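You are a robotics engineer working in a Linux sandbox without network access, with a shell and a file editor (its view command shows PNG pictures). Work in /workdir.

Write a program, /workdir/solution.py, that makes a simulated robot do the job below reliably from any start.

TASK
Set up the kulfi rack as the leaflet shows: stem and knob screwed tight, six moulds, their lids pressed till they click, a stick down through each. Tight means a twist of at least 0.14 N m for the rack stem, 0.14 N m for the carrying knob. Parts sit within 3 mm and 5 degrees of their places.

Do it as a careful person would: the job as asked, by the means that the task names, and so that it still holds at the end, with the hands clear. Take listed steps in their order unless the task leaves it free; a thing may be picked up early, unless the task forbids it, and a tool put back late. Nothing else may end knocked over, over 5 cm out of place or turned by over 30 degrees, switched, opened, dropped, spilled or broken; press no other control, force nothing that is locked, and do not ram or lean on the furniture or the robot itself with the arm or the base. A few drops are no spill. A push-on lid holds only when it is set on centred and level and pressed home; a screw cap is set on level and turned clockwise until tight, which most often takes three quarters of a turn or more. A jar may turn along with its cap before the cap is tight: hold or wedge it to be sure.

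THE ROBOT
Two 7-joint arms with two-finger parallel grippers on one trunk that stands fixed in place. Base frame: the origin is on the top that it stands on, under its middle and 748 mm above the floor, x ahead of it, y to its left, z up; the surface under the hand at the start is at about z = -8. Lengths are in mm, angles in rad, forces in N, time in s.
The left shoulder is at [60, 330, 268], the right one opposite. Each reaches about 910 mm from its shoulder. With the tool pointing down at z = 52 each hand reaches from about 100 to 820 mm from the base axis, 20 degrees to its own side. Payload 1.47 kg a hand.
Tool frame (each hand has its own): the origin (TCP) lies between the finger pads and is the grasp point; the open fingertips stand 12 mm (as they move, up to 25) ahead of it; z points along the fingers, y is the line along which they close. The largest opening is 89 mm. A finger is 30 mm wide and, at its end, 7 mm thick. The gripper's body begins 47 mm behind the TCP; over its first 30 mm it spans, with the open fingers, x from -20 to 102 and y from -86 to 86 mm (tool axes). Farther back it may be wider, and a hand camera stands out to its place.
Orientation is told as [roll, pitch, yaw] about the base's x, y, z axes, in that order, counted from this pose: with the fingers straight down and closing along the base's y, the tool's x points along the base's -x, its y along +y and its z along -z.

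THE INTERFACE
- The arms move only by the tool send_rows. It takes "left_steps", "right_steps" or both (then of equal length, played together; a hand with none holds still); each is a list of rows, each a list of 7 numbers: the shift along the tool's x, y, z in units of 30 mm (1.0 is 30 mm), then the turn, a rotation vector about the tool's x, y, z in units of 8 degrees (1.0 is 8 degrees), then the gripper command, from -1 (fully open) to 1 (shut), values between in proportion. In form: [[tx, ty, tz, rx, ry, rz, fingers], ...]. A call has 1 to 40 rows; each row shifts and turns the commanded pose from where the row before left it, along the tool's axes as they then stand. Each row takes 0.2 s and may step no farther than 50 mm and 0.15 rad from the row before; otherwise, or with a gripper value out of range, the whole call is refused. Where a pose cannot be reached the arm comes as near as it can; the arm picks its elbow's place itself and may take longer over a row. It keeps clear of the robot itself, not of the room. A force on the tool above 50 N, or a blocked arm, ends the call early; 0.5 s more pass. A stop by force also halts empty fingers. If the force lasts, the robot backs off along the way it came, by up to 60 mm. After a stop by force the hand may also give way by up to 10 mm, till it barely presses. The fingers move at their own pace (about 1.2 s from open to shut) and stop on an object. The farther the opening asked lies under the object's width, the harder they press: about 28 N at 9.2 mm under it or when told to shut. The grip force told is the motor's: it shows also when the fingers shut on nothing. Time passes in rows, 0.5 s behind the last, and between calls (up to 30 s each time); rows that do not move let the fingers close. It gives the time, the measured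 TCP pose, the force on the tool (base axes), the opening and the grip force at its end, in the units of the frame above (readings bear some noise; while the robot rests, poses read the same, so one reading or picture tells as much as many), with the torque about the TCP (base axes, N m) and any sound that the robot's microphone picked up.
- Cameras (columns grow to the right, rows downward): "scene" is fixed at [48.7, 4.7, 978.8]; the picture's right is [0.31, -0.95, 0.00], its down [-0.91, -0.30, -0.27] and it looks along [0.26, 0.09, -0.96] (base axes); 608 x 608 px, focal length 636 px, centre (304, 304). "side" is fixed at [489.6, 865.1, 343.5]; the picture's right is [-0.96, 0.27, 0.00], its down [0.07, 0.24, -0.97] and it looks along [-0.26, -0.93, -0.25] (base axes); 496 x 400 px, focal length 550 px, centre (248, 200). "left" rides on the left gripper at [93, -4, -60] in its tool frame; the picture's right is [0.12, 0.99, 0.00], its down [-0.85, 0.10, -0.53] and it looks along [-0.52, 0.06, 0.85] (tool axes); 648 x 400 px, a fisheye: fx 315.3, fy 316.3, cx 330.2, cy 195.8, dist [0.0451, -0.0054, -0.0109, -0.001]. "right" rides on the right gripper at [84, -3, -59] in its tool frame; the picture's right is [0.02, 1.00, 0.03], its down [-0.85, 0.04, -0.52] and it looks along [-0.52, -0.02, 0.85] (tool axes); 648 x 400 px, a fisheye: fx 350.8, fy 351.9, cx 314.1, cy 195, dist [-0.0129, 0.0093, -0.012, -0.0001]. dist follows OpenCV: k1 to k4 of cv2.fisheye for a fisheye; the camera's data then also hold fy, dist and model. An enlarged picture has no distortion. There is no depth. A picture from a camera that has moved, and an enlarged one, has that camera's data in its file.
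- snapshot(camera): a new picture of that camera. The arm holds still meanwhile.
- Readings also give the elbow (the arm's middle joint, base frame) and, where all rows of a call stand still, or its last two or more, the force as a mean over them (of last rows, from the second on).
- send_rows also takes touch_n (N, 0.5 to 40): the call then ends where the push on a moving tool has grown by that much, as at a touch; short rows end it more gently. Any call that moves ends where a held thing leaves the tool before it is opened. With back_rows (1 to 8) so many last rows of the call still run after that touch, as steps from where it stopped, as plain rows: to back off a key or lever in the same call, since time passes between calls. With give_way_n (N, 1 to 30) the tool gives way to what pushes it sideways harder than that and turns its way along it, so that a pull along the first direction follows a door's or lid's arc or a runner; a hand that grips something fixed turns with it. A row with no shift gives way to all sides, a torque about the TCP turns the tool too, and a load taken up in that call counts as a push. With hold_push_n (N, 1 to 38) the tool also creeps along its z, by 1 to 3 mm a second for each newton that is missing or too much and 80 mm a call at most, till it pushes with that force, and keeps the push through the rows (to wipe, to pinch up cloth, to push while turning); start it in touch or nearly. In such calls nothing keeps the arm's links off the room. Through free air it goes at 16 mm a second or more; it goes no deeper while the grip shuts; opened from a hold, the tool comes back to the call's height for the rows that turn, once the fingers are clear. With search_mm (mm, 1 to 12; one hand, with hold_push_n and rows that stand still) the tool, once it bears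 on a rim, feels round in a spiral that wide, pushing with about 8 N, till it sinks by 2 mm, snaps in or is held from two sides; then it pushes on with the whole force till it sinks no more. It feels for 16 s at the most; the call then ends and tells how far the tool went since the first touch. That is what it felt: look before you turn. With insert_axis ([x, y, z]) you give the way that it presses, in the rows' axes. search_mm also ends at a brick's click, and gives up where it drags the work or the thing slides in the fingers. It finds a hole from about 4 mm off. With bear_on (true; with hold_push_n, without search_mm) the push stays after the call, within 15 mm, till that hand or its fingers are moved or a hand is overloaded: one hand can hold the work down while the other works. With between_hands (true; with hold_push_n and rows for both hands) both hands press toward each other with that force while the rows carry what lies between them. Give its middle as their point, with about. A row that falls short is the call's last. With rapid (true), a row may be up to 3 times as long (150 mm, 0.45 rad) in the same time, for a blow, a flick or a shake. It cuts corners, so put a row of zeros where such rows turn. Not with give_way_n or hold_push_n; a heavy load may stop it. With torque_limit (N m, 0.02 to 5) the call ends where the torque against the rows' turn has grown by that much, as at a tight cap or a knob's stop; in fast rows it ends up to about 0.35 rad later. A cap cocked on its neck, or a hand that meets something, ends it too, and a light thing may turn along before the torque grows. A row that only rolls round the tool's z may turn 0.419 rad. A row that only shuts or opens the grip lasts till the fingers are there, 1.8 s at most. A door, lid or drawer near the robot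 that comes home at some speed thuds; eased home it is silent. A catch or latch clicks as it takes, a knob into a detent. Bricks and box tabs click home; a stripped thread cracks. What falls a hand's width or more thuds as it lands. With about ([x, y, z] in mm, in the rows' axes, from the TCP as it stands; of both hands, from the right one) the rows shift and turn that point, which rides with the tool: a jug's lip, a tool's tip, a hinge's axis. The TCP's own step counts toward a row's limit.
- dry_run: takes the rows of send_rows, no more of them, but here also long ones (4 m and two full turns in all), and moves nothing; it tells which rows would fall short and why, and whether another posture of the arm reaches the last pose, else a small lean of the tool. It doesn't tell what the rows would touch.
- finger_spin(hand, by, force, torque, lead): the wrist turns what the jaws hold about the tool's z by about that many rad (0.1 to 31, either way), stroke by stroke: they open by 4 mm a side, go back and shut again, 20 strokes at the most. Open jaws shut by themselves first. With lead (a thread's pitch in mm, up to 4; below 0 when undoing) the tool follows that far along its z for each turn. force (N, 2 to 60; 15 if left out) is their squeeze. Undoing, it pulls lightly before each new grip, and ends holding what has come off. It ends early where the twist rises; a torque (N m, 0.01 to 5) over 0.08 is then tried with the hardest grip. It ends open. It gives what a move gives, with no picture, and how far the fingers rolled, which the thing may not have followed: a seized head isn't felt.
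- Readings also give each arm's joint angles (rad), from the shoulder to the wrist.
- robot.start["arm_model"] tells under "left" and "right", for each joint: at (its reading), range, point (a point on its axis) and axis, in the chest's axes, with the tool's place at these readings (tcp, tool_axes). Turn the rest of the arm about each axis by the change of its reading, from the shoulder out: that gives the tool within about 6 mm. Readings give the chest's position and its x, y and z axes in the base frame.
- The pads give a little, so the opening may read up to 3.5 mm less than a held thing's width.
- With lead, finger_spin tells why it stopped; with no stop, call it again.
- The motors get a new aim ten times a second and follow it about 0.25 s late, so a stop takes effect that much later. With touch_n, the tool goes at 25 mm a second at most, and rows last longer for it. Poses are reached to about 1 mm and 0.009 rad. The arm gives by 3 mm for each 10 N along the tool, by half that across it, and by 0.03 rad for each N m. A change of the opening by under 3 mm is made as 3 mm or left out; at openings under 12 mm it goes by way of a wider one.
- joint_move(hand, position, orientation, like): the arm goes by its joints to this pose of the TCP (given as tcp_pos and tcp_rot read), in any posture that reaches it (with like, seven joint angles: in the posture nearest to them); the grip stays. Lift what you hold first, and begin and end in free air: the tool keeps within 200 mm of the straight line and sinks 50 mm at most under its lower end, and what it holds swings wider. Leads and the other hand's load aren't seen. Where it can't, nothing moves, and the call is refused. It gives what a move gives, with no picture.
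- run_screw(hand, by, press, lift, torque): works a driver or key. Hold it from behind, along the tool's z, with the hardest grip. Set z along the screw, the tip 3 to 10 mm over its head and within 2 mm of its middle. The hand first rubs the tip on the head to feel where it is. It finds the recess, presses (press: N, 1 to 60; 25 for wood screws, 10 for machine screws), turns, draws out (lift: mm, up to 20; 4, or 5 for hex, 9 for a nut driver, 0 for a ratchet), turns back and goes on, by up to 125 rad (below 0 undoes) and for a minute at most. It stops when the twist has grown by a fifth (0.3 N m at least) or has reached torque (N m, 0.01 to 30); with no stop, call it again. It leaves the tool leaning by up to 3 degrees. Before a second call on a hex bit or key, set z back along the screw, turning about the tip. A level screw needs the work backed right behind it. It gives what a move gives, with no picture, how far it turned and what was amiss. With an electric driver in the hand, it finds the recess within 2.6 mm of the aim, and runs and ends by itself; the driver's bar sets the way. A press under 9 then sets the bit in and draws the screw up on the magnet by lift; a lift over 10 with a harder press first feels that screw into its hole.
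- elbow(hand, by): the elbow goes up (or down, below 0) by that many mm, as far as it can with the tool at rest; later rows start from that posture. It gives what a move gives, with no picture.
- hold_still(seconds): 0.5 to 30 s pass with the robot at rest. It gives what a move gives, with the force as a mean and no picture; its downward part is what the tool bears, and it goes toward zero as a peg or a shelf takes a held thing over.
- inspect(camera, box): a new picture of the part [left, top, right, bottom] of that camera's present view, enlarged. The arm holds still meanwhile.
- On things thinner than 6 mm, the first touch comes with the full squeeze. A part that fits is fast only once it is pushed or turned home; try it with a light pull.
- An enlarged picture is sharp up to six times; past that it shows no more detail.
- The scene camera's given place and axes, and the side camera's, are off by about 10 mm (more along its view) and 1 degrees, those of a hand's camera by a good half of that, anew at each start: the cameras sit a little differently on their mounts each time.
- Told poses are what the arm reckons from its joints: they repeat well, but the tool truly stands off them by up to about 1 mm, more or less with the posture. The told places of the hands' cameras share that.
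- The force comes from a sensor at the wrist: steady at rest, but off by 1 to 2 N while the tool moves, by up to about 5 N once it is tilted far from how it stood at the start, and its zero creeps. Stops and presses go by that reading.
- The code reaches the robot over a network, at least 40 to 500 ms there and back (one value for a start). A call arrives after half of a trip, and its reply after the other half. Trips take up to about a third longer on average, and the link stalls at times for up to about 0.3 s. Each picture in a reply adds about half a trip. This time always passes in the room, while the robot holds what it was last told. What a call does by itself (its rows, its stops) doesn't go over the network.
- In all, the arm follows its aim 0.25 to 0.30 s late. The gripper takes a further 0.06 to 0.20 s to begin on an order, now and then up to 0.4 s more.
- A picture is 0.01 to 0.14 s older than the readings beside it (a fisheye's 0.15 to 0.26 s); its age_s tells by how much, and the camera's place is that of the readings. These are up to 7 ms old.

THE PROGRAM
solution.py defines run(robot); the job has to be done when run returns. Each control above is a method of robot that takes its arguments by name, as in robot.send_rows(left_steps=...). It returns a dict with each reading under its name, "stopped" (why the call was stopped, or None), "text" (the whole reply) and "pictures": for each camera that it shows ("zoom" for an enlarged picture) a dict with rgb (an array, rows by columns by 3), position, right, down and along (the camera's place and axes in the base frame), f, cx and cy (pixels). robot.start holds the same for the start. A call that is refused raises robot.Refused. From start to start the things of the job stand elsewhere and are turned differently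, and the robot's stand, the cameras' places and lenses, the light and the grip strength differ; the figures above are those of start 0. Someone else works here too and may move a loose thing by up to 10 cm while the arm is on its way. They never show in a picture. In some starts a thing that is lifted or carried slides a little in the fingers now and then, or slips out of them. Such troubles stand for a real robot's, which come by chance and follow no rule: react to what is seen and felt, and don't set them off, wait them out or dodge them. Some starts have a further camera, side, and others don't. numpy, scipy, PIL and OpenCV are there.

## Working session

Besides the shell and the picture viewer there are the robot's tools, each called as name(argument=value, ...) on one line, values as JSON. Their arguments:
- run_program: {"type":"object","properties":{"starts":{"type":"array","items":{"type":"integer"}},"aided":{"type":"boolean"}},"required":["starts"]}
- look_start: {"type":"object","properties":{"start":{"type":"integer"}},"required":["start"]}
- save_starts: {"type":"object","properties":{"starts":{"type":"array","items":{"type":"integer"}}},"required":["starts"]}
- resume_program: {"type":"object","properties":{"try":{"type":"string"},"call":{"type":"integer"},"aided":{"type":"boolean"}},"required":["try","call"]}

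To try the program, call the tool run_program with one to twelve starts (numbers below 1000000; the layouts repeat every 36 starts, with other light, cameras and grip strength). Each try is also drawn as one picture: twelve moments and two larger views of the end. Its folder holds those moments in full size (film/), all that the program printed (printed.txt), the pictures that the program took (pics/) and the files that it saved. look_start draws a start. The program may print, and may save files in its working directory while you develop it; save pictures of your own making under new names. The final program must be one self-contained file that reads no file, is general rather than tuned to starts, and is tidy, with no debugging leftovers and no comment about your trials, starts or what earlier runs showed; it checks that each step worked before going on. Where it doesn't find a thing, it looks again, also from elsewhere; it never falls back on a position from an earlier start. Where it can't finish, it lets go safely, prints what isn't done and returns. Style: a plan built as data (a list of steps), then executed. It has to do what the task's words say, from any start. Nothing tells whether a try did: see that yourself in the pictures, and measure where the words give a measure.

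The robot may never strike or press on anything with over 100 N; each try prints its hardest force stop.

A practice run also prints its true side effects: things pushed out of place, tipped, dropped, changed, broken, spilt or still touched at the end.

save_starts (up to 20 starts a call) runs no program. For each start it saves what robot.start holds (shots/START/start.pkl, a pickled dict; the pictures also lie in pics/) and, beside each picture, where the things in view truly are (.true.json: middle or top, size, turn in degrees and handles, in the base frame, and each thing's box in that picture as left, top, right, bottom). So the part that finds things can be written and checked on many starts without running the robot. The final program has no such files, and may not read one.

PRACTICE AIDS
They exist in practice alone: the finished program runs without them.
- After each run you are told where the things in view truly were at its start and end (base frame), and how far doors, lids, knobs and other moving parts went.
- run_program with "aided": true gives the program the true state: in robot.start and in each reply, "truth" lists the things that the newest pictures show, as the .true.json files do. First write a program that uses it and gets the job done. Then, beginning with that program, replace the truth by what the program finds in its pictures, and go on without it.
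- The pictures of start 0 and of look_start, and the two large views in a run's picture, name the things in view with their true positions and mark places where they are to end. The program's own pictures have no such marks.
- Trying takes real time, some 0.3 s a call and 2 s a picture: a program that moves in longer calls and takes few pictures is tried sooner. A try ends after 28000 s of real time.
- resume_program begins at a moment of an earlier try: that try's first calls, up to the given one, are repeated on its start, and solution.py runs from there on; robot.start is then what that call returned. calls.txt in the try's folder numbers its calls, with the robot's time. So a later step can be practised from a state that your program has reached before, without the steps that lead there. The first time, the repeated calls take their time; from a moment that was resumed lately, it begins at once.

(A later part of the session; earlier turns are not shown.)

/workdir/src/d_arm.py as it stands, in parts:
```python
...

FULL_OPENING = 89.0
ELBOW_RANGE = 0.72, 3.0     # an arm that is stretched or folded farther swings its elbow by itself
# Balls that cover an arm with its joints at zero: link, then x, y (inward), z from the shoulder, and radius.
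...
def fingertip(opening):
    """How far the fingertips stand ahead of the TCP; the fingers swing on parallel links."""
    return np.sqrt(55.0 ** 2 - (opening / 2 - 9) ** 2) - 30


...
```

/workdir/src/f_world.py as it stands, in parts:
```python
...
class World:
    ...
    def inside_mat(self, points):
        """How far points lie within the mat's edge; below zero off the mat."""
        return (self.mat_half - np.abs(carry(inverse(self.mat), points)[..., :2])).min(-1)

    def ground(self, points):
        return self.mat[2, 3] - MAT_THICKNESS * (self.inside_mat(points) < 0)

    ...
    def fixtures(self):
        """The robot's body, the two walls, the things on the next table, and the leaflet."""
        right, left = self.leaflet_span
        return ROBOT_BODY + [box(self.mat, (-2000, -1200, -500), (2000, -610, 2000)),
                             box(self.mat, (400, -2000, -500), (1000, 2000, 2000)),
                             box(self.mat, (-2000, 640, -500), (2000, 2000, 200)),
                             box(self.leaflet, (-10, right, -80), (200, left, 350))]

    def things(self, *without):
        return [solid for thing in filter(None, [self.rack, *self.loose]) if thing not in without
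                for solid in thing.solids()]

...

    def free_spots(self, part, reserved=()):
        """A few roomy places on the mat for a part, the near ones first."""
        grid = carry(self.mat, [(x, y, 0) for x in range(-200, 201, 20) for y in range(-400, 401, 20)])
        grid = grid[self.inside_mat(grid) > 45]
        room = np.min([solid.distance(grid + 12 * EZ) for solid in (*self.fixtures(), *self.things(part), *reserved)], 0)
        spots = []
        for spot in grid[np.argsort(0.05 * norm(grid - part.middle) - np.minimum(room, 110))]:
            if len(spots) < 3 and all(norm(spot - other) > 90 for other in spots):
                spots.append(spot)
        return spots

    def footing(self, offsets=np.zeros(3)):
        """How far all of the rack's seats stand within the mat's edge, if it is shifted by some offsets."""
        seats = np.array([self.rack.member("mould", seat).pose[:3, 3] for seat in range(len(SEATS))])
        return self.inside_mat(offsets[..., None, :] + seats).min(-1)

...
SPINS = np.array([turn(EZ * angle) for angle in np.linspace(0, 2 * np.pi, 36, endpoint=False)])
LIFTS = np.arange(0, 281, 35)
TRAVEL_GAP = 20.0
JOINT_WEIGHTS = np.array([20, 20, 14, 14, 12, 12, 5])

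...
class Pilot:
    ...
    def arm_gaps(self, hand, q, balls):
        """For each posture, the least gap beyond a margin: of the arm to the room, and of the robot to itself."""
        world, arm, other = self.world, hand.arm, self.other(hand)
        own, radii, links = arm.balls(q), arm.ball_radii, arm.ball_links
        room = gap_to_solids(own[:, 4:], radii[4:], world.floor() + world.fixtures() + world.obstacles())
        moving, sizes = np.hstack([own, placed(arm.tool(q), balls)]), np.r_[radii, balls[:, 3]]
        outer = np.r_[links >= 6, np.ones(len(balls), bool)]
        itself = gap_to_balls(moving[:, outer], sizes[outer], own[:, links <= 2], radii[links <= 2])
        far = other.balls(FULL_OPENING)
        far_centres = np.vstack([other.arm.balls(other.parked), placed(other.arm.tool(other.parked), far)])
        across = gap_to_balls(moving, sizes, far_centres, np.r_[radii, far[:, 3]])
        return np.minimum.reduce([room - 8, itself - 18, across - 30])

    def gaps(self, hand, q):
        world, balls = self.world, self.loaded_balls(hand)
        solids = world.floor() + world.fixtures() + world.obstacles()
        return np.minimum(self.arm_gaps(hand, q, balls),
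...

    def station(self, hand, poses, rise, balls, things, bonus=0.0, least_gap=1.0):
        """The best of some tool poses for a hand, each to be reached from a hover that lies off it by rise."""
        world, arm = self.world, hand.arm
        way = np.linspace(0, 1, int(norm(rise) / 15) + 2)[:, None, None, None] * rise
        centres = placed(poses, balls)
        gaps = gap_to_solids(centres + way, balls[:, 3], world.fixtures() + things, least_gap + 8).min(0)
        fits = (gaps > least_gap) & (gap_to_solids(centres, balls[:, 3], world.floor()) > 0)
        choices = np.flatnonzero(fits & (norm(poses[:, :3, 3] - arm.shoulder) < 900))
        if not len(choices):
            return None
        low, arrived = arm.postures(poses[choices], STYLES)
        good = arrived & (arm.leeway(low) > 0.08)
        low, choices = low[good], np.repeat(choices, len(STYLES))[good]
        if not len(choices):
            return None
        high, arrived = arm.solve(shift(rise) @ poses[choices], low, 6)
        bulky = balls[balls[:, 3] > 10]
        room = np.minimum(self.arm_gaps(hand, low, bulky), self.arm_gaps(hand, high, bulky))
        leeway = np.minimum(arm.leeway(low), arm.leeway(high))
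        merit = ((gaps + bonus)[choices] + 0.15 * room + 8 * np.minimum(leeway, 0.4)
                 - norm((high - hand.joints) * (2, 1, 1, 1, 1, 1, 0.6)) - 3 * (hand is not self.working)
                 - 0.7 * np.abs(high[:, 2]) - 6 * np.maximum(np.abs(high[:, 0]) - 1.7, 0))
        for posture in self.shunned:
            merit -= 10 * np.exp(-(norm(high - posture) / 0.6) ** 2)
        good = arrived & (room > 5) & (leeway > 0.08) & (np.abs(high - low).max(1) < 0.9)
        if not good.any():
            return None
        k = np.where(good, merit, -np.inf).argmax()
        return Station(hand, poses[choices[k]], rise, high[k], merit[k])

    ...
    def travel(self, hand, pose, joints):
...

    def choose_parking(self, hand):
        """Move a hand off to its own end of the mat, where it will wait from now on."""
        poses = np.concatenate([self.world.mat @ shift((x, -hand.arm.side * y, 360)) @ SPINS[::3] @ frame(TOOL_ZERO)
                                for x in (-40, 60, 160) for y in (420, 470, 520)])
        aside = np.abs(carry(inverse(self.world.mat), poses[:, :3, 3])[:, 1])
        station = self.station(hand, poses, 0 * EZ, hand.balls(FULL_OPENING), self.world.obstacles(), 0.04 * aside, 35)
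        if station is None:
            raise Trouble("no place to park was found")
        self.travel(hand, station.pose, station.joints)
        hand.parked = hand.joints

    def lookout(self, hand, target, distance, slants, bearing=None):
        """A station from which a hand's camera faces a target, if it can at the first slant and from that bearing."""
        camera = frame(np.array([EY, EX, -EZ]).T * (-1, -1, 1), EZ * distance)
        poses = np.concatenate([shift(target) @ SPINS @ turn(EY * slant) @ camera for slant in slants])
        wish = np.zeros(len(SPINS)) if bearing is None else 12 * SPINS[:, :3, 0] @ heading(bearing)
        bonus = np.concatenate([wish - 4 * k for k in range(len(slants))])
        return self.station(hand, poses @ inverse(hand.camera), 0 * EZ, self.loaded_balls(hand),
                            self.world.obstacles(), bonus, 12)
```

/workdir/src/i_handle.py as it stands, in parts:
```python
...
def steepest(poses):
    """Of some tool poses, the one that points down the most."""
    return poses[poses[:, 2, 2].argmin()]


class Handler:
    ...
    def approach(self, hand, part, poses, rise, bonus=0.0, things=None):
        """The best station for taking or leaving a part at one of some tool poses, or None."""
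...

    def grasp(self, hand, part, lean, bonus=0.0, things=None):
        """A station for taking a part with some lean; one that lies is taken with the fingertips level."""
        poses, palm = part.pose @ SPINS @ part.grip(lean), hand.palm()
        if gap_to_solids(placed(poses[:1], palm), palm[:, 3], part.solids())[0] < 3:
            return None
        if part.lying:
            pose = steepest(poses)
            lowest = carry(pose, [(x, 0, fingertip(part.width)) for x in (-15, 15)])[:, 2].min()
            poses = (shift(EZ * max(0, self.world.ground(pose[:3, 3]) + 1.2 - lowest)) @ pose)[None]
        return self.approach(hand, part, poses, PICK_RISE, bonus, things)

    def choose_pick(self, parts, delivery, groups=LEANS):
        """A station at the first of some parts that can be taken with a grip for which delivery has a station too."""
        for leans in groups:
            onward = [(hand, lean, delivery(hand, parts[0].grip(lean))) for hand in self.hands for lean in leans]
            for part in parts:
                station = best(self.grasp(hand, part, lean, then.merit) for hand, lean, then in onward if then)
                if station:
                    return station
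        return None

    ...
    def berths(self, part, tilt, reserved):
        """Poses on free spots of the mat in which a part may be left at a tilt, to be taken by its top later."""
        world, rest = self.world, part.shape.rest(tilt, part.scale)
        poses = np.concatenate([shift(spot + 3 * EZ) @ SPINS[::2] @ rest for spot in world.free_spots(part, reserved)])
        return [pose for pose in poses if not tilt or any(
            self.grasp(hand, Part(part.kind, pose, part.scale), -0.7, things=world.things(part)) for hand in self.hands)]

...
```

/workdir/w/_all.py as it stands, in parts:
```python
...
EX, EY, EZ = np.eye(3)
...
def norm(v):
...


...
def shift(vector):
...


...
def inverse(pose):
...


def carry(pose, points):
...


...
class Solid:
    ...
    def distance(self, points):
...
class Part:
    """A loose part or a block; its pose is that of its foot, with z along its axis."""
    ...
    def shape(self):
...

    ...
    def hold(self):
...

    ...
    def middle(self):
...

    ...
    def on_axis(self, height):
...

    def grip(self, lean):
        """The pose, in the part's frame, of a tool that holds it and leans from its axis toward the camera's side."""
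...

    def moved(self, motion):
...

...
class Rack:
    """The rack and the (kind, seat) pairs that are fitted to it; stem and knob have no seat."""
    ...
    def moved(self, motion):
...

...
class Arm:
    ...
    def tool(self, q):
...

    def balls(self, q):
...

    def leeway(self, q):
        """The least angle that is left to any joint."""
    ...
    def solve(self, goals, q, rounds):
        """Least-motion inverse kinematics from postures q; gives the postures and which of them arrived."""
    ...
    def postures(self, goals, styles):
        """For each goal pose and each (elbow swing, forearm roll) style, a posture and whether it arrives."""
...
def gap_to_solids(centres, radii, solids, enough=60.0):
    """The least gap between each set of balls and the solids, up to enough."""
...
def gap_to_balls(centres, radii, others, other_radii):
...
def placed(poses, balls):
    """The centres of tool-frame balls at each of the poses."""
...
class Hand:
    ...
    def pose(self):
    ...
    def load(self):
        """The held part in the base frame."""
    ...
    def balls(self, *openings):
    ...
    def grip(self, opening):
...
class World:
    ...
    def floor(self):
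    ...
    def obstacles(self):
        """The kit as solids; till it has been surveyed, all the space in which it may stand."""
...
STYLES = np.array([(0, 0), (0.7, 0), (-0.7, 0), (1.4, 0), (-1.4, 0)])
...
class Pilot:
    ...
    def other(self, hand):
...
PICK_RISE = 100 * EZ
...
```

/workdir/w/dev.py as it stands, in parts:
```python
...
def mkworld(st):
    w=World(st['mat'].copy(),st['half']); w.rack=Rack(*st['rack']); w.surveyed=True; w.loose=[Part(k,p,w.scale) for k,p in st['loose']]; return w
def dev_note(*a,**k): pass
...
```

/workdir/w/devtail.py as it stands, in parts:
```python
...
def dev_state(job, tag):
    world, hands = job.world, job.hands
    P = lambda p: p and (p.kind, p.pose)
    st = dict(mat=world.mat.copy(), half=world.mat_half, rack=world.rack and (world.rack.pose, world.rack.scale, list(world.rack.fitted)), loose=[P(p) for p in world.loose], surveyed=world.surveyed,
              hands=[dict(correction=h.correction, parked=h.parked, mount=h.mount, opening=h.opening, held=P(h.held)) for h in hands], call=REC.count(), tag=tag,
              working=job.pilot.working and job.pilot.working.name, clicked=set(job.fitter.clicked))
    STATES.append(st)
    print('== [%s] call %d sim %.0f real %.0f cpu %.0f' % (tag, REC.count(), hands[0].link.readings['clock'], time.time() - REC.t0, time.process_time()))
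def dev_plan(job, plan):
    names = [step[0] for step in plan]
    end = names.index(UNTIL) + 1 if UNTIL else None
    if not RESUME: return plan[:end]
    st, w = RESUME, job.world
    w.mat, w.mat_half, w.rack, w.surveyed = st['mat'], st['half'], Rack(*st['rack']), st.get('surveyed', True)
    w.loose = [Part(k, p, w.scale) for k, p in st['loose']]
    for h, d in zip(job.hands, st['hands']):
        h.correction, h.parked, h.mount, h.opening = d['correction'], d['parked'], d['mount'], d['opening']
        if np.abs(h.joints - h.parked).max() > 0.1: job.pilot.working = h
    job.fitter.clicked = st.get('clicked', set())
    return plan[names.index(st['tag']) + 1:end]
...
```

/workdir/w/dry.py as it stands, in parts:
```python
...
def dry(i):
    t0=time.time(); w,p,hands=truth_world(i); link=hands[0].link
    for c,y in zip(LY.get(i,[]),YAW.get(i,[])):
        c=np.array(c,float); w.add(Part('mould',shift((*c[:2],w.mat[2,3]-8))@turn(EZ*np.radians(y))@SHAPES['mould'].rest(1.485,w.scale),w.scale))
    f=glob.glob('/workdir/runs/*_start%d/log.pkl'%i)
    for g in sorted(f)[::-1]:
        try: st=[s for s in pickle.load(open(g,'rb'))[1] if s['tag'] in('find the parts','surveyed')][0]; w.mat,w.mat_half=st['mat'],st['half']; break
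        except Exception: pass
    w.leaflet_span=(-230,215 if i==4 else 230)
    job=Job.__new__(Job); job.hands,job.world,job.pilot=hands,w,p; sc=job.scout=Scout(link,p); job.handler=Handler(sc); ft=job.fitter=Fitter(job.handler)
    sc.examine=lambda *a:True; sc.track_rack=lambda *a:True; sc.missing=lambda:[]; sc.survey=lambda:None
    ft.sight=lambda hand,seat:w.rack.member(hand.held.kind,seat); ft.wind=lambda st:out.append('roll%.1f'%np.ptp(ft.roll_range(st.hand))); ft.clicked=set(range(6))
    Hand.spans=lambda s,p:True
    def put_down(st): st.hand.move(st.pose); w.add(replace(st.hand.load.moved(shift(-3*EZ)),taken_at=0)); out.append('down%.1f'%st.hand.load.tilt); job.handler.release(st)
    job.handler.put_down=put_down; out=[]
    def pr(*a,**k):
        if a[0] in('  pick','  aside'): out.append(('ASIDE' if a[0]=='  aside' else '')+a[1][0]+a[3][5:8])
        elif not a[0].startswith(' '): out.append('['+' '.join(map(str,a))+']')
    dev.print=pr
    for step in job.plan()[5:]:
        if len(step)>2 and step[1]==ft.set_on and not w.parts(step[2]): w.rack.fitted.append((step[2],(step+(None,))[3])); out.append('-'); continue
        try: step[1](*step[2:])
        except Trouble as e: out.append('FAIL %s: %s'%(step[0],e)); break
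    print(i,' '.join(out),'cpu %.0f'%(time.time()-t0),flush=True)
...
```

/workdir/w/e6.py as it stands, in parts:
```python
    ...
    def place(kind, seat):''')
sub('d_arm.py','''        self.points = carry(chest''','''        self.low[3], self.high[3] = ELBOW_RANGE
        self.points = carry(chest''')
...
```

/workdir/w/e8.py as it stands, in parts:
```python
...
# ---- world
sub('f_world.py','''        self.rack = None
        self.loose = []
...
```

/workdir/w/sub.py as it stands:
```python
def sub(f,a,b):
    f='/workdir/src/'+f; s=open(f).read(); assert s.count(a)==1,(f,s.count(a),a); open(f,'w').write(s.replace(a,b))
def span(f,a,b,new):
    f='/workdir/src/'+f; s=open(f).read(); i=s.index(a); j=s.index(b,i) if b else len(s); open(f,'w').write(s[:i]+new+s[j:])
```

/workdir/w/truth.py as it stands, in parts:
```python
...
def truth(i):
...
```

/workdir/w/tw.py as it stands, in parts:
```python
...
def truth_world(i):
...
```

```bash
cd /workdir/w && cat > e10.py <<'E'
from sub import *
span('f_world.py','    def free_spots(','    def footing(','''    def free_spots(self, part, reserved=()):
        """A few roomy places on the mat to which a part may be moved."""
        grid = carry(self.mat, [(x, y, 0) for x in range(-200, 201, 20) for y in range(-400, 401, 20)])
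        grid = grid[self.inside_mat(grid) > 25 + part.shape.height / 2]
        solids = *self.fixtures(), *self.things(part), *reserved
        room = np.min([solid.distance(grid + 12 * EZ) for solid in solids], 0)
        spots = []
        for k in np.argsort(0.05 * np.abs(grid[:, 1]) - np.minimum(room, 110)):
            if room[k] > max(45, 20 + part.shape.height / 2) and all(norm(grid[k] - spot) > 80 for spot in spots):
                spots.append(grid[k])
        return spots[:4]

''')
sub('i_handle.py','''        poses = np.concatenate([shift(spot + 3 * EZ) @ SPINS[::2] @ rest for spot in world.free_spots(part, reserved)])
        return [pose for pose in poses if not tilt or any(
            self.grasp(hand, Part(part.kind, pose, part.scale), -0.7, things=world.things(part)) for hand in self.hands)]''','''        laid = [Part(part.kind, shift(spot + 3 * EZ) @ spin @ rest, part.scale)
                for spot in world.free_spots(part, reserved) for spin in SPINS[::2]]
        return [there.pose for there in laid
                if not tilt or any(self.grasp(hand, there, -0.7, things=world.things(part)) for hand in self.hands)]''')
E
python e10.py
sed -i "s/st = dict(mat=world.mat.copy(), half=world.mat_half,/st = dict(mat=world.mat.copy(), half=world.mat_half, span=world.leaflet_span,/; s/    w.loose = \[Part(k, p, w.scale) for k, p in st\['loose'\]\]/&; w.leaflet_span = st.get('span', w.leaflet_span)/" devtail.py
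sed -i "s/w.surveyed=True; w.loose=\[Part/w.surveyed=True; w.leaflet_span=st.get('span',(-230,230)); w.loose=[Part/" dev.py
export OMP_NUM_THREADS=1; (timeout 560 python dry.py 26 10 11 14 16 19 > a.txt 2>&1 &  timeout 560 python dry.py 4 21 23 25 27 33 > b.txt 2>&1; wait); cat a.txt b.txt; ./build.sh dev
```

```text
26 l0.0 roll5.5 l0.0 roll5.5 l0.2 l0.2 l0.2 l0.2 ASIDEr1.8 down1.5 r0.4 ASIDEl2.1 down1.5 l1.0 l0.2 - - - - - l0.2 l0.2 l0.2 l0.1 l0.1 l0.2 cpu 101
10 r0.2 roll5.5 r0.2 roll5.5 r0.2 r0.2 r0.2 r0.2 l0.2 l0.1 r0.2 - - - - - r0.2 r0.1 r0.0 r0.2 r0.2 r0.1 cpu 46
11 l0.0 roll5.5 l0.0 roll5.5 l0.2 l0.2 l0.2 r0.2 r0.2 r1.0 r0.2 - - - - - r0.2 r0.1 r0.1 r0.0 r0.0 r0.0 cpu 52
14 r0.0 roll5.6 r0.0 roll5.5 r0.2 r0.2 r0.2 r0.2 r0.2 l0.8 l0.5 - - - - - l0.0 l0.0 l0.0 l0.1 l0.2 l0.1 cpu 69
16 l0.0 roll5.5 l0.1 roll5.5 l0.2 l0.2 l0.2 r0.2 r0.2 r0.8 l0.2 - - - - - l0.2 l0.2 l0.2 l0.2 l0.1 l0.1 cpu 52
19 r0.0 roll5.5 r0.0 roll5.6 r0.2 r0.2 r0.2 r0.2 r0.2 r0.2 r0.2 - - - - - r0.0 r0.0 r0.0 r0.0 r0.2 r0.1 cpu 44
4 l0.0 roll5.5 l0.1 roll5.5 l0.2 l0.2 l0.2 r0.2 r0.2 ASIDEl1.8 down1.5 r0.4 l0.2 - - - - - l0.1 l0.2 l0.2 l0.2 l0.0 l0.0 cpu 79
21 l0.0 roll5.5 l0.2 roll5.5 l0.2 l0.2 l0.2 l0.2 l0.2 l0.4 l0.2 - - - - - l0.1 l0.1 l0.1 l0.0 l0.0 l0.0 cpu 48
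23 r0.0 roll5.5 r0.1 roll5.5 r0.2 r0.2 r0.2 r0.2 r0.2 r0.4 FAIL set lid 1 on: no lid can be reached cpu 40
25 l0.1 roll5.5 l0.2 roll5.5 l0.2 l0.2 l0.2 l0.2 l0.2 r0.4 r0.2 - - - - - r0.2 r0.2 r0.2 r0.0 r0.0 r0.1 cpu 50
27 l0.2 roll5.5 l0.2 roll5.5 r0.2 r0.2 r0.2 l0.2 r0.4 r0.5 r0.2 - - - - - r0.1 r0.1 r0.1 r0.0 r0.0 r0.2 cpu 62
33 l0.1 roll5.5 l0.0 roll5.5 l0.2 l0.2 l0.2 r0.2 l0.2 l0.5 r0.2 - - - - - r0.0 r0.0 r0.0 r0.2 r0.2 l0.1 cpu 54
2158 solution.py
```

```bash
cd /workdir/w && cat > t23.py <<'E'
from tw import *
for i in range(36):
    T=truth(i); r=[t for t in T if t['name']=='mould rack'][0]['centre']
    out=[]
    for t in T:
        c=np.array(t['centre'])
        d=[norm(c[:2])-57]+[np.abs(c[:2]-(60,y)).max()-81 for y in (330,-330)]
        if min(d)<60: out.append('%s%s %s%.0f'%(t['name'].split()[-1],c[:2].astype(int),'MLR'[np.argmin(d)],min(d)))
    print(i,'rack',r[:2],' | '.join(out))
E
python t23.py
```

```text
0 rack [256.0, 92.0] 
1 rack [297.0, 25.0] 
2 rack [330.0, 68.0] mould[200 321] L59 | mould[163 200] L49
3 rack [254.0, -40.0] mould[178 249] L37
4 rack [295.0, 20.0] 
5 rack [238.0, -20.0] mould[144 194] L55
6 rack [326.0, 74.0] lid[87 72] M56
7 rack [247.0, -113.0] mould[155 199] L50 | mould[97 64] M59
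8 rack [237.0, 78.0] 
9 rack [324.0, -99.0] mould[183 226] L42
10 rack [297.0, -167.0] mould[97 45] M50
11 rack [213.0, -9.0] mould[133 240] L9
12 rack [242.0, -173.0] mould[  66 -190] R59 | lid[  88 -437] R26
13 rack [310.0, -52.0] mould[189 213] L48
14 rack [288.0, -36.0] mould[ 93 235] L14
15 rack [198.0, 58.0] 
16 rack [230.0, 3.0] mould[151 279] L10
17 rack [324.0, -136.0] mould[ 169 -211] R38
18 rack [204.0, 94.0] mould[186 220] L45
19 rack [343.0, -96.0] mould[80 29] M28
20 rack [331.0, -141.0] 
21 rack [268.0, -85.0] mould[97 54] M54 | mould[191 209] L50 | mould[ 77 -69] M46
22 rack [307.0, 86.0] 
23 rack [276.0, -44.0] mould[124 195] L54 | lid[  63 -235] R14
24 rack [274.0, 90.0] lid[ 110 -193] R56
25 rack [295.0, -26.0] mould[138 241] L8
26 rack [323.0, 48.0] 
27 rack [184.0, 96.0] mould[150 272] L9 | mould[179 391] L38
28 rack [314.0, 54.0] mould[116   3] M59
29 rack [317.0, -7.0] 
30 rack [306.0, -52.0] 
31 rack [259.0, -94.0] 
32 rack [226.0, 12.0] lid[ 154 -223] R26
33 rack [298.0, 101.0] 
34 rack [331.0, -14.0] 
35 rack [303.0, -36.0] 
```

```bash
cd /workdir/w && cat > t24.py <<'E'
from tw import *
for i,c in ((23,(63,-235)),(12,(88,-437)),(12,(66,-190)),(14,(93,235)),(11,(133,240)),(32,(154,-223)),(19,(80,29))):
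    w,p,hands=truth_world(i); part=min(w.loose,key=lambda q:norm(q.middle[:2]-c)); print(i,part.kind,part.middle,[ (t['tilt'],t.get('foot_top_z')) for t in truth(i) if norm(np.array(t['centre'][:2])-c)<3],'mat z',w.mat[2,3],'parked q1',[h.parked[0].round(1) for h in hands])
    w.rack.fitted=[('stem',None),('knob',None)]+[('mould',k) for k in range(6 if part.kind=='lid' else 0)]
    if part.kind=='lid': w.loose=[q for q in w.loose if q.kind!='mould']
    for h in hands:
        out=''
        for lean in (0,0.26,0.4,-0.25,-0.5,-0.85):
            poses=part.pose@SPINS@part.grip(lean); B=h.balls(part.width,part.width+7); C=placed(poses,B); arm=h.arm
            g=gap_to_solids(C+np.linspace(0,1,8)[:,None,None,None]*PICK_RISE,B[:,3],w.fixtures()+w.things(part)).min(0); f=gap_to_solids(C,B[:,3],w.floor()); ok=(g>1)&(f>0)
            out+='\n     %.2f fit %d (%.0f,%.0f)'%(lean,ok.sum(),g.max(),f.max())
            if not ok.any(): continue
            q,a=arm.postures(poses[ok],STYLES); a&=arm.leeway(q)>0.08; out+=' ik %d'%a.sum()
            if not a.any(): continue
            q=q[a]; hi,a=arm.solve(shift(PICK_RISE)@arm.tool(q),q,6); R=[]
            for qq in (q,hi):
                own,radii,links=arm.balls(qq),arm.ball_radii,arm.ball_links; b=B[B[:,3]>10]; o=p.other(h)
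                room=gap_to_solids(own[:,4:],radii[4:],w.floor()+w.fixtures()+w.obstacles()); mv,sz=np.hstack([own,placed(arm.tool(qq),b)]),np.r_[radii,b[:,3]]; outer=np.r_[links>=6,np.ones(len(b),bool)]
                R.append([room-8,gap_to_balls(mv[:,outer],sz[outer],own[:,links<=2],radii[links<=2])-18,gap_to_balls(mv,sz,o.arm.balls(o.parked),radii)-30])
            R=np.array(R); k=R.min((0,1)).argmax(); out+=' room/self/across low %s high %s'%(R[0,:,k].round(),R[1,:,k].round())
        print('  ',h.name,''.join(l+'\n' for l in out.split('\n') if 'room' in l or (h is hands[0] and 'fit 0' in l)),end='')
E
python t24.py
```

```text
23 lid [  63. -235.    2.] [(0, [-7.0, 11.0])] mat z 0.7777777777777777 parked q1 [np.float64(0.4), np.float64(0.8)]
   left      0.00 fit 0 (-4,8)
     0.26 fit 5 (4,5) ik 19 room/self/across low [ 33. 273. -11.] high [ 19. 273. -38.]
     0.40 fit 5 (6,3) ik 20 room/self/across low [ 33. 254.   7.] high [ 40. 244. -29.]
     -0.25 fit 0 (-5,5)
     -0.50 fit 0 (-2,2)
     -0.85 fit 0 (9,-1)
   right 12 lid [  88. -437.    3.] [(0, [-6.0, 12.0])] mat z 1.7111111111111112 parked q1 [np.float64(0.4), np.float64(-1.5)]
   left      -0.85 fit 0 (19,-1)
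   right 12 mould [  66. -190.   37.] [(0, [-6.0, 80.0])] mat z 1.7111111111111112 parked q1 [np.float64(0.4), np.float64(-1.5)]
   left      0.00 fit 30 (41,60) ik 140 room/self/across low [ 52. 285. -12.] high [ 44. 298. -20.]
     0.26 fit 30 (51,60) ik 145 room/self/across low [ 41. 222.  23.] high [ 21. 223.  21.]
     0.40 fit 30 (51,60) ik 144 room/self/across low [ 49. 194.  37.] high [ 37. 196.  30.]
     -0.25 fit 36 (45,60) ik 169 room/self/across low [ 20. 277.   1.] high [  0. 287.  -0.]
     -0.50 fit 30 (51,60) ik 149 room/self/across low [ 52. 239.  10.] high [ 52. 249.   8.]
     -0.85 fit 22 (52,60) ik 106 room/self/across low [ 31. 122.  36.] high [ 44. 115.  29.]
   right      -0.50 fit 30 (52,60) ik 18 room/self/across low [ 52.  12. 217.] high [ 52.  13. 241.]
     -0.85 fit 22 (52,60) ik 32 room/self/across low [ 45.  54. 184.] high [ 52.  55. 194.]
14 mould [ 93. 235.  37.] [(0, [-3.0, 78.0])] mat z 3.9333333333333336 parked q1 [np.float64(0.3), np.float64(-0.3)]
   left      -0.85 fit 17 (34,58) ik 32 room/self/across low [ 24.  16. 168.] high [ 24.  17. 178.]
   right      0.00 fit 9 (10,60) ik 37 room/self/across low [-53. 310. -61.] high [-44. 323. -63.]
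     0.26 fit 13 (29,60) ik 58 room/self/across low [  6. 270. -39.] high [ 10. 282. -48.]
     0.40 fit 14 (34,60) ik 65 room/self/across low [ 52. 295. -25.] high [ 52. 306. -37.]
     -0.25 fit 13 (13,60) ik 65 room/self/across low [ -3. 270. -53.] high [  1. 282. -60.]
     -0.50 fit 15 (23,59) ik 75 room/self/across low [  4. 238. -42.] high [ 15. 244. -43.]
     -0.85 fit 17 (34,58) ik 85 room/self/across low [ 52. 356. -26.] high [ 52. 361. -28.]
11 mould [133. 240.  32.] [(0, [-5.0, 69.0])] mat z 2.311111111111111 parked q1 [np.float64(0.4), np.float64(-0.6)]
   left      -0.85 fit 19 (33,51) ik 27 room/self/across low [ 43.  26. 384.] high [ 52.  27. 361.]
   right      0.00 fit 18 (18,57) ik 82 room/self/across low [ 45. 317. -28.] high [ 52. 328. -28.]
     0.26 fit 17 (36,55) ik 79 room/self/across low [ 52. 284.  -1.] high [ 52. 294.  -9.]
     0.40 fit 17 (44,53) ik 80 room/self/across low [ 52. 316.  12.] high [ 52. 325.   3.]
     -0.25 fit 12 (21,55) ik 58 room/self/across low [-28. 279. -27.] high [ -8. 287. -34.]
     -0.50 fit 17 (30,53) ik 85 room/self/across low [ 30. 251. -21.] high [ 35. 254. -20.]
     -0.85 fit 19 (33,51) ik 85 room/self/across low [ 24. 259.   8.] high [ 36. 250.   4.]
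32 lid [ 154. -223.    3.] [(14, [-12.0, 18.0])] mat z -0.7777777777777777 parked q1 [np.float64(0.5), np.float64(-0.6)]
   left      0.00 fit 30 (25,3) ik 141 room/self/across low [ 44. 307. -58.] high [ 52. 312. -53.]
     0.26 fit 5 (26,6) ik 25 room/self/across low [ 52. 320.  -1.] high [ 52. 326. -34.]
     0.40 fit 5 (23,5) ik 25 room/self/across low [ 39. 333.   9.] high [ 36. 338. -23.]
     -0.25 fit 8 (17,6) ik 40 room/self/across low [ 52. 320.  -4.] high [ 52. 326. -34.]
     -0.50 fit 2 (27,4) ik 10 room/self/across low [-14. 263.   2.] high [  7. 259. -40.]
     -0.85 fit 1 (27,1) ik 5 room/self/across low [ 16. 248.   6.] high [ 12. 228. -28.]
   right 19 mould [80. 29. 32.] [(0, [-5.0, 70.0])] mat z 2.2666666666666666 parked q1 [np.float64(0.3), np.float64(0.9)]
   left      0.00 fit 4 (3,58) ik 20 room/self/across low [  9.  70. 154.] high [  9. 122. 136.]
     0.26 fit 3 (6,55) ik 8 room/self/across low [ 52.  93. 220.] high [ 52. 131. 203.]
     0.40 fit 3 (4,54) ik 4 room/self/across low [ 52.  91. 228.] high [ 52. 120. 211.]
     -0.25 fit 1 (2,55) ik 1 room/self/across low [ 50.  49. 168.] high [ 50.  93. 154.]
     -0.50 fit 2 (4,53) ik 1 room/self/across low [ 52.  46. 193.] high [ 52.  84. 183.]
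     -0.85 fit 3 (7,52) ik 6 room/self/across low [ 42.  97. 226.] high [ 52. 104. 218.]
   right      0.00 fit 4 (3,58) ik 20 room/self/across low [  9. 173. 107.] high [  9. 205.  87.]
     0.26 fit 3 (6,55) ik 13 room/self/across low [ 34. 207.  96.] high [ 41. 230.  78.]
     0.40 fit 3 (7,54) ik 14 room/self/across low [ 52. 227.  95.] high [ 52. 243.  76.]
     -0.50 fit 1 (2,53) ik 4 room/self/across low [ 52. 192.  54.] high [ 52. 177.  65.]
     -0.85 fit 3 (7,52) ik 11 room/self/across low [ 43. 260.  59.] high [ 52. 240.  50.]
```

```bash
cd /workdir/w && cat > e11.py <<'E'
from sub import *
span('i_handle.py','    def grasp(','    def choose_pick(','''    def grasp(self, hand, part, lean, bonus=0.0, things=None):
        """A station for taking a part with some lean, with the fingertips kept just off the ground."""
        poses, palm = part.pose @ SPINS @ part.grip(lean), hand.palm()
        if gap_to_solids(placed(poses[:1], palm), palm[:, 3], part.solids())[0] < 3:
            return None
        if part.lying:
            poses = steepest(poses)[None]
        lowest = poses[:, 2, 3] + poses[:, 2, 2] * fingertip(part.width) - np.abs(poses[:, 2, 0]) * FINGER_WIDTH / 2
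        poses[:, 2, 3] += np.maximum(0, self.world.ground(part.on_axis(part.hold.height)) + 1.5 - lowest)
        return self.approach(hand, part, poses, PICK_RISE, bonus, things)

''')
sub('d_arm.py','FULL_OPENING = 89.0\n','FULL_OPENING, FINGER_WIDTH = 89.0, 30.0\n')
sub('f_world.py','across - 30','across - 24')
sub('f_world.py','bonus=0.0, least_gap=1.0):','bonus=0.0, least_gap=1.0, like=None):')
sub('f_world.py','''        merit = ((gaps + bonus)[choices] + 0.15 * room + 8 * np.minimum(leeway, 0.4)
                 - norm((high - hand.joints) * (2, 1, 1, 1, 1, 1, 0.6)) - 3 * (hand is not self.working)''','''        change = high - hand.joints if like is None else 3 * (high - like)
        merit = ((gaps + bonus)[choices] + 0.15 * room + 8 * np.minimum(leeway, 0.4)
                 - norm(change * (2, 1, 1, 1, 1, 1, 0.6)) - 3 * (hand is not self.working)''')
sub('f_world.py','''        station = self.station(hand, poses, 0 * EZ, hand.balls(FULL_OPENING), self.world.obstacles(), 0.04 * aside, 35)
''','''        station = self.station(hand, poses, 0 * EZ, hand.balls(FULL_OPENING), self.world.obstacles(),
                               0.04 * aside, 35, PARKING_POSTURE)
''')
sub('f_world.py','TRAVEL_GAP = 20.0\n','PARKING_POSTURE = 1.6, -0.2, -1.7, 1.8, 0, 1.4, 0   # turns the shoulder\'s bulge to the back\nTRAVEL_GAP = 20.0\n')
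E
python e11.py
python - <<'E'
import re
s=open('/workdir/w/dry.py').read()
a=s.index("    f=glob.glob"); b=s.index("    job=Job")
s=s[:a]+'''    w.leaflet_span=(-230,215 if i==4 else 230)
    for g in sorted(g for g in glob.glob('/workdir/runs/*/log.pkl') if int(g.split('start')[1].split('/')[0])%36==i)[::-1]:
        try: st=[s for s in pickle.load(open(g,'rb'))[1] if s['tag'] in('find the parts','surveyed')][0]
        except Exception: continue
        w.mat,w.mat_half=st['mat'],st['half']; w.leaflet_span=st.get('span',w.leaflet_span); w.rack=Rack(*st['rack'])
        P=[Part(k,q,w.scale) for k,q in st['loose']]; w.loose=[q for q in w.loose if q.lying or (q.kind[:5]=='stick' and not any(r.kind=='stick' for r in P))]+[q for q in P if q.tilt<1]; break
    for h in hands: p.choose_parking(h)
'''+s[b:]
s=s.replace("out=[]\n","out=['park%.1f'%h.parked[0] for h in hands]\n")
open('/workdir/w/dry.py','w').write(s)
E
export OMP_NUM_THREADS=1; (timeout 570 python dry.py 23 12 32 11 26 0 1 > a.txt 2>&1 &  timeout 570 python dry.py 27 21 33 18 7 15 2 > b.txt 2>&1; wait); cat a.txt b.txt; ./build.sh dev
```

```text
23 park1.0 park0.7 r0.2 roll5.6 r0.1 roll5.5 r0.2 r0.2 r0.2 r0.2 r0.2 r0.2 r0.2 r0.2 l0.2 l0.2 l0.2 FAIL set lid 6 on: no lid can be reached cpu 60
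12 park0.8 park0.9 r0.2 roll5.5 r0.2 roll5.5 r0.2 r0.2 r0.2 l0.2 l0.1 l0.4 ASIDEr1.0 down0.0 r0.2 - - - - - r0.2 r0.1 r0.2 r0.2 r0.2 r0.2 cpu 67
32 park1.0 park0.4 r0.2 roll5.5 r0.0 roll5.5 r0.2 r0.2 r0.2 r0.2 r0.2 r0.2 r0.2 r0.2 r0.2 l0.2 l0.2 l0.2 l0.0 l0.1 l0.1 l0.0 l0.0 l0.0 cpu 61
11 park0.9 park0.4 r0.2 roll5.5 r0.0 roll5.5 r0.2 r0.2 r0.1 r0.2 r0.2 r0.2 r0.2 r0.2 l0.2 l0.2 l0.2 l0.2 l0.2 l0.2 l0.1 l0.0 l0.0 l0.0 cpu 60
26 park0.7 park-0.7 l0.0 roll5.5 l0.0 roll5.5 l0.2 l0.2 l0.2 l0.2 ASIDEr1.8 down1.5 l0.4 ASIDEl2.1 down1.5 r0.2 r0.2 r0.2 r0.2 r0.2 r0.2 FAIL set lid 6 on: no lid can be reached cpu 107
0 park0.8 park-0.3 l0.2 roll5.5 l0.1 roll5.5 l0.2 l0.0 r0.2 r0.2 l0.2 r0.2 r0.2 r0.2 r0.2 l0.2 l0.2 l0.2 l0.1 l0.2 l0.1 l0.2 l0.1 l0.0 cpu 59
1 park1.0 park1.3 r0.2 roll5.5 r0.0 roll5.5 r0.2 r0.2 r0.2 r0.2 r0.2 r0.2 r0.2 r0.2 r0.2 r0.2 l0.2 l0.2 l0.0 l0.1 l0.1 l0.0 l0.0 l0.0 cpu 51
27 park0.9 park-0.8 l0.2 roll5.6 l0.1 roll5.5 l0.2 r0.2 r0.2 r0.2 l0.2 r0.4 r0.2 r0.2 r0.2 r0.2 r0.2 ASIDEr0.8 down0.0 r0.2 r0.2 r0.1 r0.1 r0.1 r0.0 r0.1 cpu 95
21 park0.5 park1.0 r0.1 roll5.5 r0.1 roll5.5 r0.2 r0.2 l0.2 l0.2 l0.2 r0.2 r0.0 r0.2 r0.2 l0.2 r0.2 r0.2 r0.0 r0.0 r0.1 r0.1 r0.2 r0.1 cpu 61
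33 park0.8 park-0.4 l0.2 roll5.5 l0.0 roll5.5 l0.2 r0.2 l0.2 r0.2 l0.2 l0.5 l0.2 r0.2 r0.2 r0.2 r0.2 l0.2 l0.0 l0.1 l0.1 l0.1 l0.0 l0.0 cpu 73
18 park0.9 park1.3 r0.1 roll5.5 r0.0 roll5.6 r0.2 r0.2 r0.2 l0.2 l0.2 ASIDEr1.8 down1.5 r1.0 r0.2 r0.2 r0.2 r0.2 l0.2 l0.2 l0.0 l0.2 l0.1 l0.1 l0.0 l0.0 cpu 87
7 park0.5 park1.1 r0.2 roll5.5 r0.1 roll5.5 r0.2 r0.2 l0.2 l0.2 r0.2 ASIDEr1.8 down1.5 r0.8 l0.2 l0.2 l0.2 l0.2 r0.2 r0.5 r0.1 r0.1 r0.2 r0.1 r0.2 r0.2 cpu 73
15 park0.8 park0.4 r0.2 roll5.5 r0.0 roll5.5 ASIDEr0.2 down0.0 ASIDEr0.1 down0.0 r0.2 r0.2 r0.2 r0.2 r0.2 r0.2 r0.2 r0.2 r0.2 r0.2 r0.2 r0.2 r0.0 r0.0 r0.0 r0.0 r0.2 r0.2 cpu 58
2 park0.6 park1.0 l0.1 roll5.5 l0.0 roll5.5 l0.2 l0.2 r0.2 r0.2 r0.2 r0.2 r0.2 r0.2 r0.2 r0.2 l0.2 l0.2 l0.0 l0.1 l0.1 l0.0 l0.0 l0.0 cpu 49
2161 solution.py
```

```bash
cd /workdir/w && cat > e12.py <<'E'
from sub import *
sub('f_world.py','bonus=0.0, least_gap=1.0, like=None):','bonus=0.0, least_gap=1.0):')
sub('f_world.py','''        change = high - hand.joints if like is None else 3 * (high - like)
''','')
sub('f_world.py','norm(change * (2,','norm((high - hand.joints) * (2,')
sub('f_world.py',"PARKING_POSTURE = 1.6, -0.2, -1.7, 1.8, 0, 1.4, 0   # turns the shoulder's bulge to the back\n",'''# Postures to wait in; they turn the shoulder's bulge to the back, out of the other hand's way.
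PARKING = np.array(list(itertools.product([1.8], (-0.5, -0.25, 0.25), np.linspace(-2.8, -1, 19), (1.6, 1.9, 2.2),
                                          [0], [1.4], (-2.4, -0.8, 0.8, 2.4))))
''')
span('f_world.py','    def choose_parking(','    def lookout(','''    def choose_parking(self, hand):
        """Move a hand off to its own end of the mat, where it will wait from now on."""
        aside = -hand.arm.side * carry(inverse(self.world.mat), hand.arm.tool(PARKING)[:, :3, 3])[:, 1]
        merit = (np.minimum(aside, 520) + 20 * np.minimum(self.gaps(hand, PARKING), 30)
                 - 8 * norm(PARKING - hand.joints) - 150 * PARKING[:, 1])
        self.travel(hand, hand.arm.tool(PARKING[merit.argmax()]), PARKING[merit.argmax()])
        hand.parked = hand.joints

''')
E
python e12.py
cat > st.py <<'E'
from tw import *
def state_world(i):
    w,p,hands=truth_world(i); w.leaflet_span=(-230,215 if i==4 else 230)
    for g in sorted(g for g in glob.glob('/workdir/runs/*/log.pkl') if int(g.split('start')[1].split('/')[0])%36==i)[::-1]:
        try: st=[s for s in pickle.load(open(g,'rb'))[1] if s['tag'] in('find the parts','surveyed')][0]
        except Exception: continue
        w.mat,w.mat_half=st['mat'],st['half']; w.leaflet_span=st.get('span',w.leaflet_span); w.rack=Rack(*st['rack'])
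        w.loose=[Part(k,q,w.scale) for k,q in st['loose']]; break
    for h in hands: p.choose_parking(h)
    return w,p,hands
E
cat > t24.py <<'E'
from st import *
for i,c in ((23,(63,-235)),(12,(88,-437)),(26,(170,-280)),(15,(170,-280))):
    w,p,hands=state_world(i); part=min(w.loose,key=lambda q:norm(q.middle[:2]-c)); print(i,part.kind,part.middle,part.pose[:3,2],'parked',[(h.parked,carry(inverse(w.mat),h.pose[:3,3]).round()) for h in hands])
    w.rack.fitted=[('stem',None),('knob',None)]+[('mould',k) for k in range(6 if part.kind=='lid' else 0)]
    if part.kind=='lid': w.loose=[q for q in w.loose if q.kind not in('mould','lid')]
    for h in hands:
        out=''
        for lean in (0,0.26,0.4,0.55,-0.25,-0.5,-0.85,-1.0,-1.15,-1.3):
            poses=part.pose@SPINS@part.grip(lean)
            lowest = poses[:, 2, 3] + poses[:, 2, 2] * fingertip(part.width) - np.abs(poses[:, 2, 0]) * FINGER_WIDTH / 2
            poses[:, 2, 3] += np.maximum(0, w.ground(part.on_axis(part.hold.height)) + 1.5 - lowest)
            B=h.balls(part.width,part.width+7); C=placed(poses,B); arm=h.arm
            g=gap_to_solids(C+np.linspace(0,1,8)[:,None,None,None]*PICK_RISE,B[:,3],w.fixtures()+w.things(part)).min(0); f=gap_to_solids(C,B[:,3],w.floor()); ok=(g>1)&(f>0)
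            out+='\n     %.2f fit %d (%.0f,%.0f)'%(lean,ok.sum(),g.max(),f.max())
            if not ok.any(): continue
            q,a=arm.postures(poses[ok],STYLES); out+=' arr %d'%a.sum(); a&=arm.leeway(q)>0.08; out+=' ik %d'%a.sum()
            if not a.any(): continue
            q=q[a]; hi,a=arm.solve(shift(PICK_RISE)@arm.tool(q),q,6); R=[]
            for qq in (q,hi):
                own,radii,links=arm.balls(qq),arm.ball_radii,arm.ball_links; b=B[B[:,3]>10]; o=p.other(h)
                room=gap_to_solids(own[:,4:],radii[4:],w.floor()+w.fixtures()+w.obstacles()); mv,sz=np.hstack([own,placed(arm.tool(qq),b)]),np.r_[radii,b[:,3]]; outer=np.r_[links>=6,np.ones(len(b),bool)]
                R.append([room-8,gap_to_balls(mv[:,outer],sz[outer],own[:,links<=2],radii[links<=2])-18,gap_to_balls(mv,sz,o.arm.balls(o.parked),radii)-24])
            R=np.array(R); k=R.min((0,1)).argmax(); out+=' room/self/across low %s high %s'%(R[0,:,k].round(),R[1,:,k].round())
        print('  ',h.name,out)
E
python t24.py
```

```text
23 lid [  63.35 -235.02    2.97] [-0.  0.  1.] parked [(array([ 1.8, -0.5, -2. ,  1.6,  0. ,  1.4, -2.4]), array([143., 522., 277.])), (array([ 1.8 ,  0.25, -2.4 ,  1.9 ,  0.  ,  1.4 , -2.4 ]), array([ 147., -521.,  346.]))]
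   left 
     0.00 fit 0 (-4,8)
     0.26 fit 6 (5,5) arr 30 ik 24 room/self/across low [ 37. 271.  -3.] high [ 24. 272.  -5.]
     0.40 fit 6 (6,4) arr 30 ik 25 room/self/across low [ 21. 255.  14.] high [ 20. 252.  12.]
     0.55 fit 6 (7,2) arr 30 ik 24 room/self/across low [ 28. 236.  29.] high [ 30. 204.  26.]
     -0.25 fit 0 (-4,5)
     -0.50 fit 0 (-1,3)
     -0.85 fit 6 (11,2) arr 30 ik 30 room/self/across low [  2. 180.  11.] high [ 25. 155.   9.]
     -1.00 fit 6 (11,2) arr 30 ik 30 room/self/across low [-10. 248.  28.] high [ -9. 239.  27.]
     -1.15 fit 5 (11,2) arr 25 ik 25 room/self/across low [-25. 194.  48.] high [  0. 156.  46.]
     -1.30 fit 0 (9,-14)
   right 
     0.00 fit 0 (-4,8)
     0.26 fit 6 (5,5) arr 30 ik 0
     0.40 fit 6 (6,4) arr 30 ik 0
     0.55 fit 6 (7,2) arr 30 ik 0
     -0.25 fit 0 (-4,5)
     -0.50 fit 0 (-3,3)
     -0.85 fit 6 (11,2) arr 30 ik 11 room/self/across low [ 25.  17. 255.] high [ 44.  16. 255.]
     -1.00 fit 6 (11,2) arr 30 ik 22 room/self/across low [ 13.  34. 257.] high [ 52.  33. 257.]
     -1.15 fit 5 (11,2) arr 25 ik 20 room/self/across low [-15.  44. 220.] high [ 44.  -0. 219.]
     -1.30 fit 0 (9,-14)
12 lid [  88. -437.    3.] [0. 0. 1.] parked [(array([ 1.8 , -0.25, -2.  ,  1.9 ,  0.  ,  1.4 , -2.4 ]), array([244., 541., 221.])), (array([ 1.8 , -0.25, -2.3 ,  1.6 ,  0.  ,  1.4 ,  2.4 ]), array([ 101., -454.,  306.]))]
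   left 
     0.00 fit 10 (4,8) arr 0 ik 0
     0.26 fit 12 (13,5) arr 0 ik 0
     0.40 fit 11 (14,3) arr 0 ik 0
     0.55 fit 11 (16,2) arr 0 ik 0
     -0.25 fit 3 (4,5) arr 0 ik 0
     -0.50 fit 8 (7,2) arr 0 ik 0
     -0.85 fit 11 (21,2) arr 0 ik 0
     -1.00 fit 11 (22,2) arr 0 ik 0
     -1.15 fit 9 (23,2) arr 0 ik 0
     -1.30 fit 0 (23,-15)
   right 
     0.00 fit 10 (4,8) arr 0 ik 0
     0.26 fit 12 (13,5) arr 60 ik 0
     0.40 fit 11 (14,3) arr 55 ik 0
     0.55 fit 11 (16,2) arr 55 ik 0
     -0.25 fit 4 (5,5) arr 20 ik 0
     -0.50 fit 6 (9,2) arr 30 ik 0
     -0.85 fit 11 (21,2) arr 55 ik 18 room/self/across low [ 52.  30. 459.] high [ 52.  29. 463.]
     -1.00 fit 11 (22,2) arr 55 ik 41 room/self/across low [ 52.  49. 467.] high [ 52.  48. 461.]
     -1.15 fit 9 (23,2) arr 45 ik 34 room/self/across low [ 34.  64. 460.] high [ 52.  63. 458.]
     -1.30 fit 0 (23,-15)
26 lid [ 147.95 -237.78    2.06] [-0.25  0.1   0.96] parked [(array([ 1.8, -0.5, -2.3,  1.6,  0. ,  1.4, -2.4]), array([ 38., 547., 217.])), (array([ 1.8 ,  0.25, -2.2 ,  1.6 ,  0.  ,  1.4 , -2.4 ]), array([ 220., -518.,  465.]))]
   left 
     0.00 fit 9 (8,3) arr 45 ik 40 room/self/across low [ 19. 298.  -4.] high [ 40. 300. -27.]
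     0.26 fit 5 (15,4) arr 25 ik 25 room/self/across low [ 51. 287.  21.] high [ 52. 289.  19.]
     0.40 fit 4 (15,2) arr 20 ik 20 room/self/across low [ 51. 272.  35.] high [ 46. 274.  33.]
     0.55 fit 1 (16,0) arr 5 ik 5 room/self/across low [ 52. 293.  45.] high [ 52. 297.  31.]
     -0.25 fit 3 (6,4) arr 15 ik 15 room/self/across low [ 41. 298.  16.] high [ 52. 302.   4.]
     -0.50 fit 2 (12,2) arr 10 ik 10 room/self/across low [ 52. 294.  21.] high [ 52. 297.  16.]
     -0.85 fit 0 (19,1)
     -1.00 fit 0 (21,-2)
     -1.15 fit 0 (22,-2)
     -1.30 fit 0 (23,-2)
   right 
     0.00 fit 8 (8,3) arr 0 ik 0
     0.26 fit 5 (15,4) arr 25 ik 0
     0.40 fit 4 (15,2) arr 20 ik 0
     0.55 fit 1 (16,0) arr 5 ik 0
     -0.25 fit 3 (4,4) arr 15 ik 0
     -0.50 fit 2 (11,2) arr 10 ik 0
     -0.85 fit 0 (19,1)
     -1.00 fit 0 (21,-2)
     -1.15 fit 0 (22,-2)
     -1.30 fit 0 (23,-2)
15 lid [ 217.6  -193.63    7.83] [ 0.2  -0.1   0.98] parked [(array([ 1.8, -0.5, -2.2,  1.6,  0. ,  1.4, -2.4]), array([ 39., 523., 236.])), (array([ 1.8 ,  0.25, -2.2 ,  1.9 ,  0.  ,  1.4 , -2.4 ]), array([ 147., -518.,  332.]))]
   left 
     0.00 fit 24 (60,3) arr 120 ik 114 room/self/across low [ 52. 321.  97.] high [ 52. 328.  84.]
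     0.26 fit 14 (60,5) arr 70 ik 65 room/self/across low [ 52. 344. 117.] high [ 52. 349.  99.]
     0.40 fit 12 (60,4) arr 60 ik 57 room/self/across low [ 52. 356. 129.] high [ 52. 360. 105.]
     0.55 fit 4 (60,2) arr 20 ik 20 room/self/across low [ 52. 252.  82.] high [ 52. 255.  57.]
     -0.25 fit 15 (60,5) arr 75 ik 74 room/self/across low [ 52. 301.  68.] high [ 52. 309.  54.]
     -0.50 fit 10 (60,3) arr 50 ik 50 room/self/across low [ 52. 352. 105.] high [ 52. 331.  77.]
     -0.85 fit 8 (60,2) arr 25 ik 20 room/self/across low [ 52. 253.  85.] high [ 52. 229.  56.]
     -1.00 fit 4 (60,2) arr 20 ik 20 room/self/across low [ 36. 246.  77.] high [ 36. 227.  46.]
     -1.15 fit 4 (60,2) arr 20 ik 20 room/self/across low [ 34. 268.  49.] high [ 17. 256.  37.]
     -1.30 fit 4 (60,1) arr 20 ik 20 room/self/across low [ 20. 268.  57.] high [  7. 247.  36.]
   right 
     0.00 fit 24 (60,3) arr 120 ik 0
     0.26 fit 14 (60,5) arr 70 ik 17 room/self/across low [ 52.  79. 430.] high [ 52.  76. 422.]
     0.40 fit 12 (60,4) arr 60 ik 20 room/self/across low [ 52. 106. 435.] high [ 52.  81. 427.]
     0.55 fit 4 (60,2) arr 20 ik 0
     -0.25 fit 15 (60,5) arr 75 ik 14 room/self/across low [ 52.  62. 420.] high [ 52.  59. 420.]
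     -0.50 fit 10 (60,3) arr 50 ik 17 room/self/across low [ 52.  83. 444.] high [ 52.  53. 444.]
     -0.85 fit 8 (60,2) arr 40 ik 14 room/self/across low [ 47. 136. 426.] high [ 52. 128. 438.]
     -1.00 fit 4 (60,2) arr 20 ik 4 room/self/across low [ 25.  88. 275.] high [ 25.  62. 275.]
     -1.15 fit 4 (60,2) arr 20 ik 8 room/self/across low [ 15.  87. 282.] high [ 15.  51. 289.]
     -1.30 fit 4 (60,1) arr 20 ik 8 room/self/across low [ -0.  28. 287.] high [ -0.  12. 286.]
```

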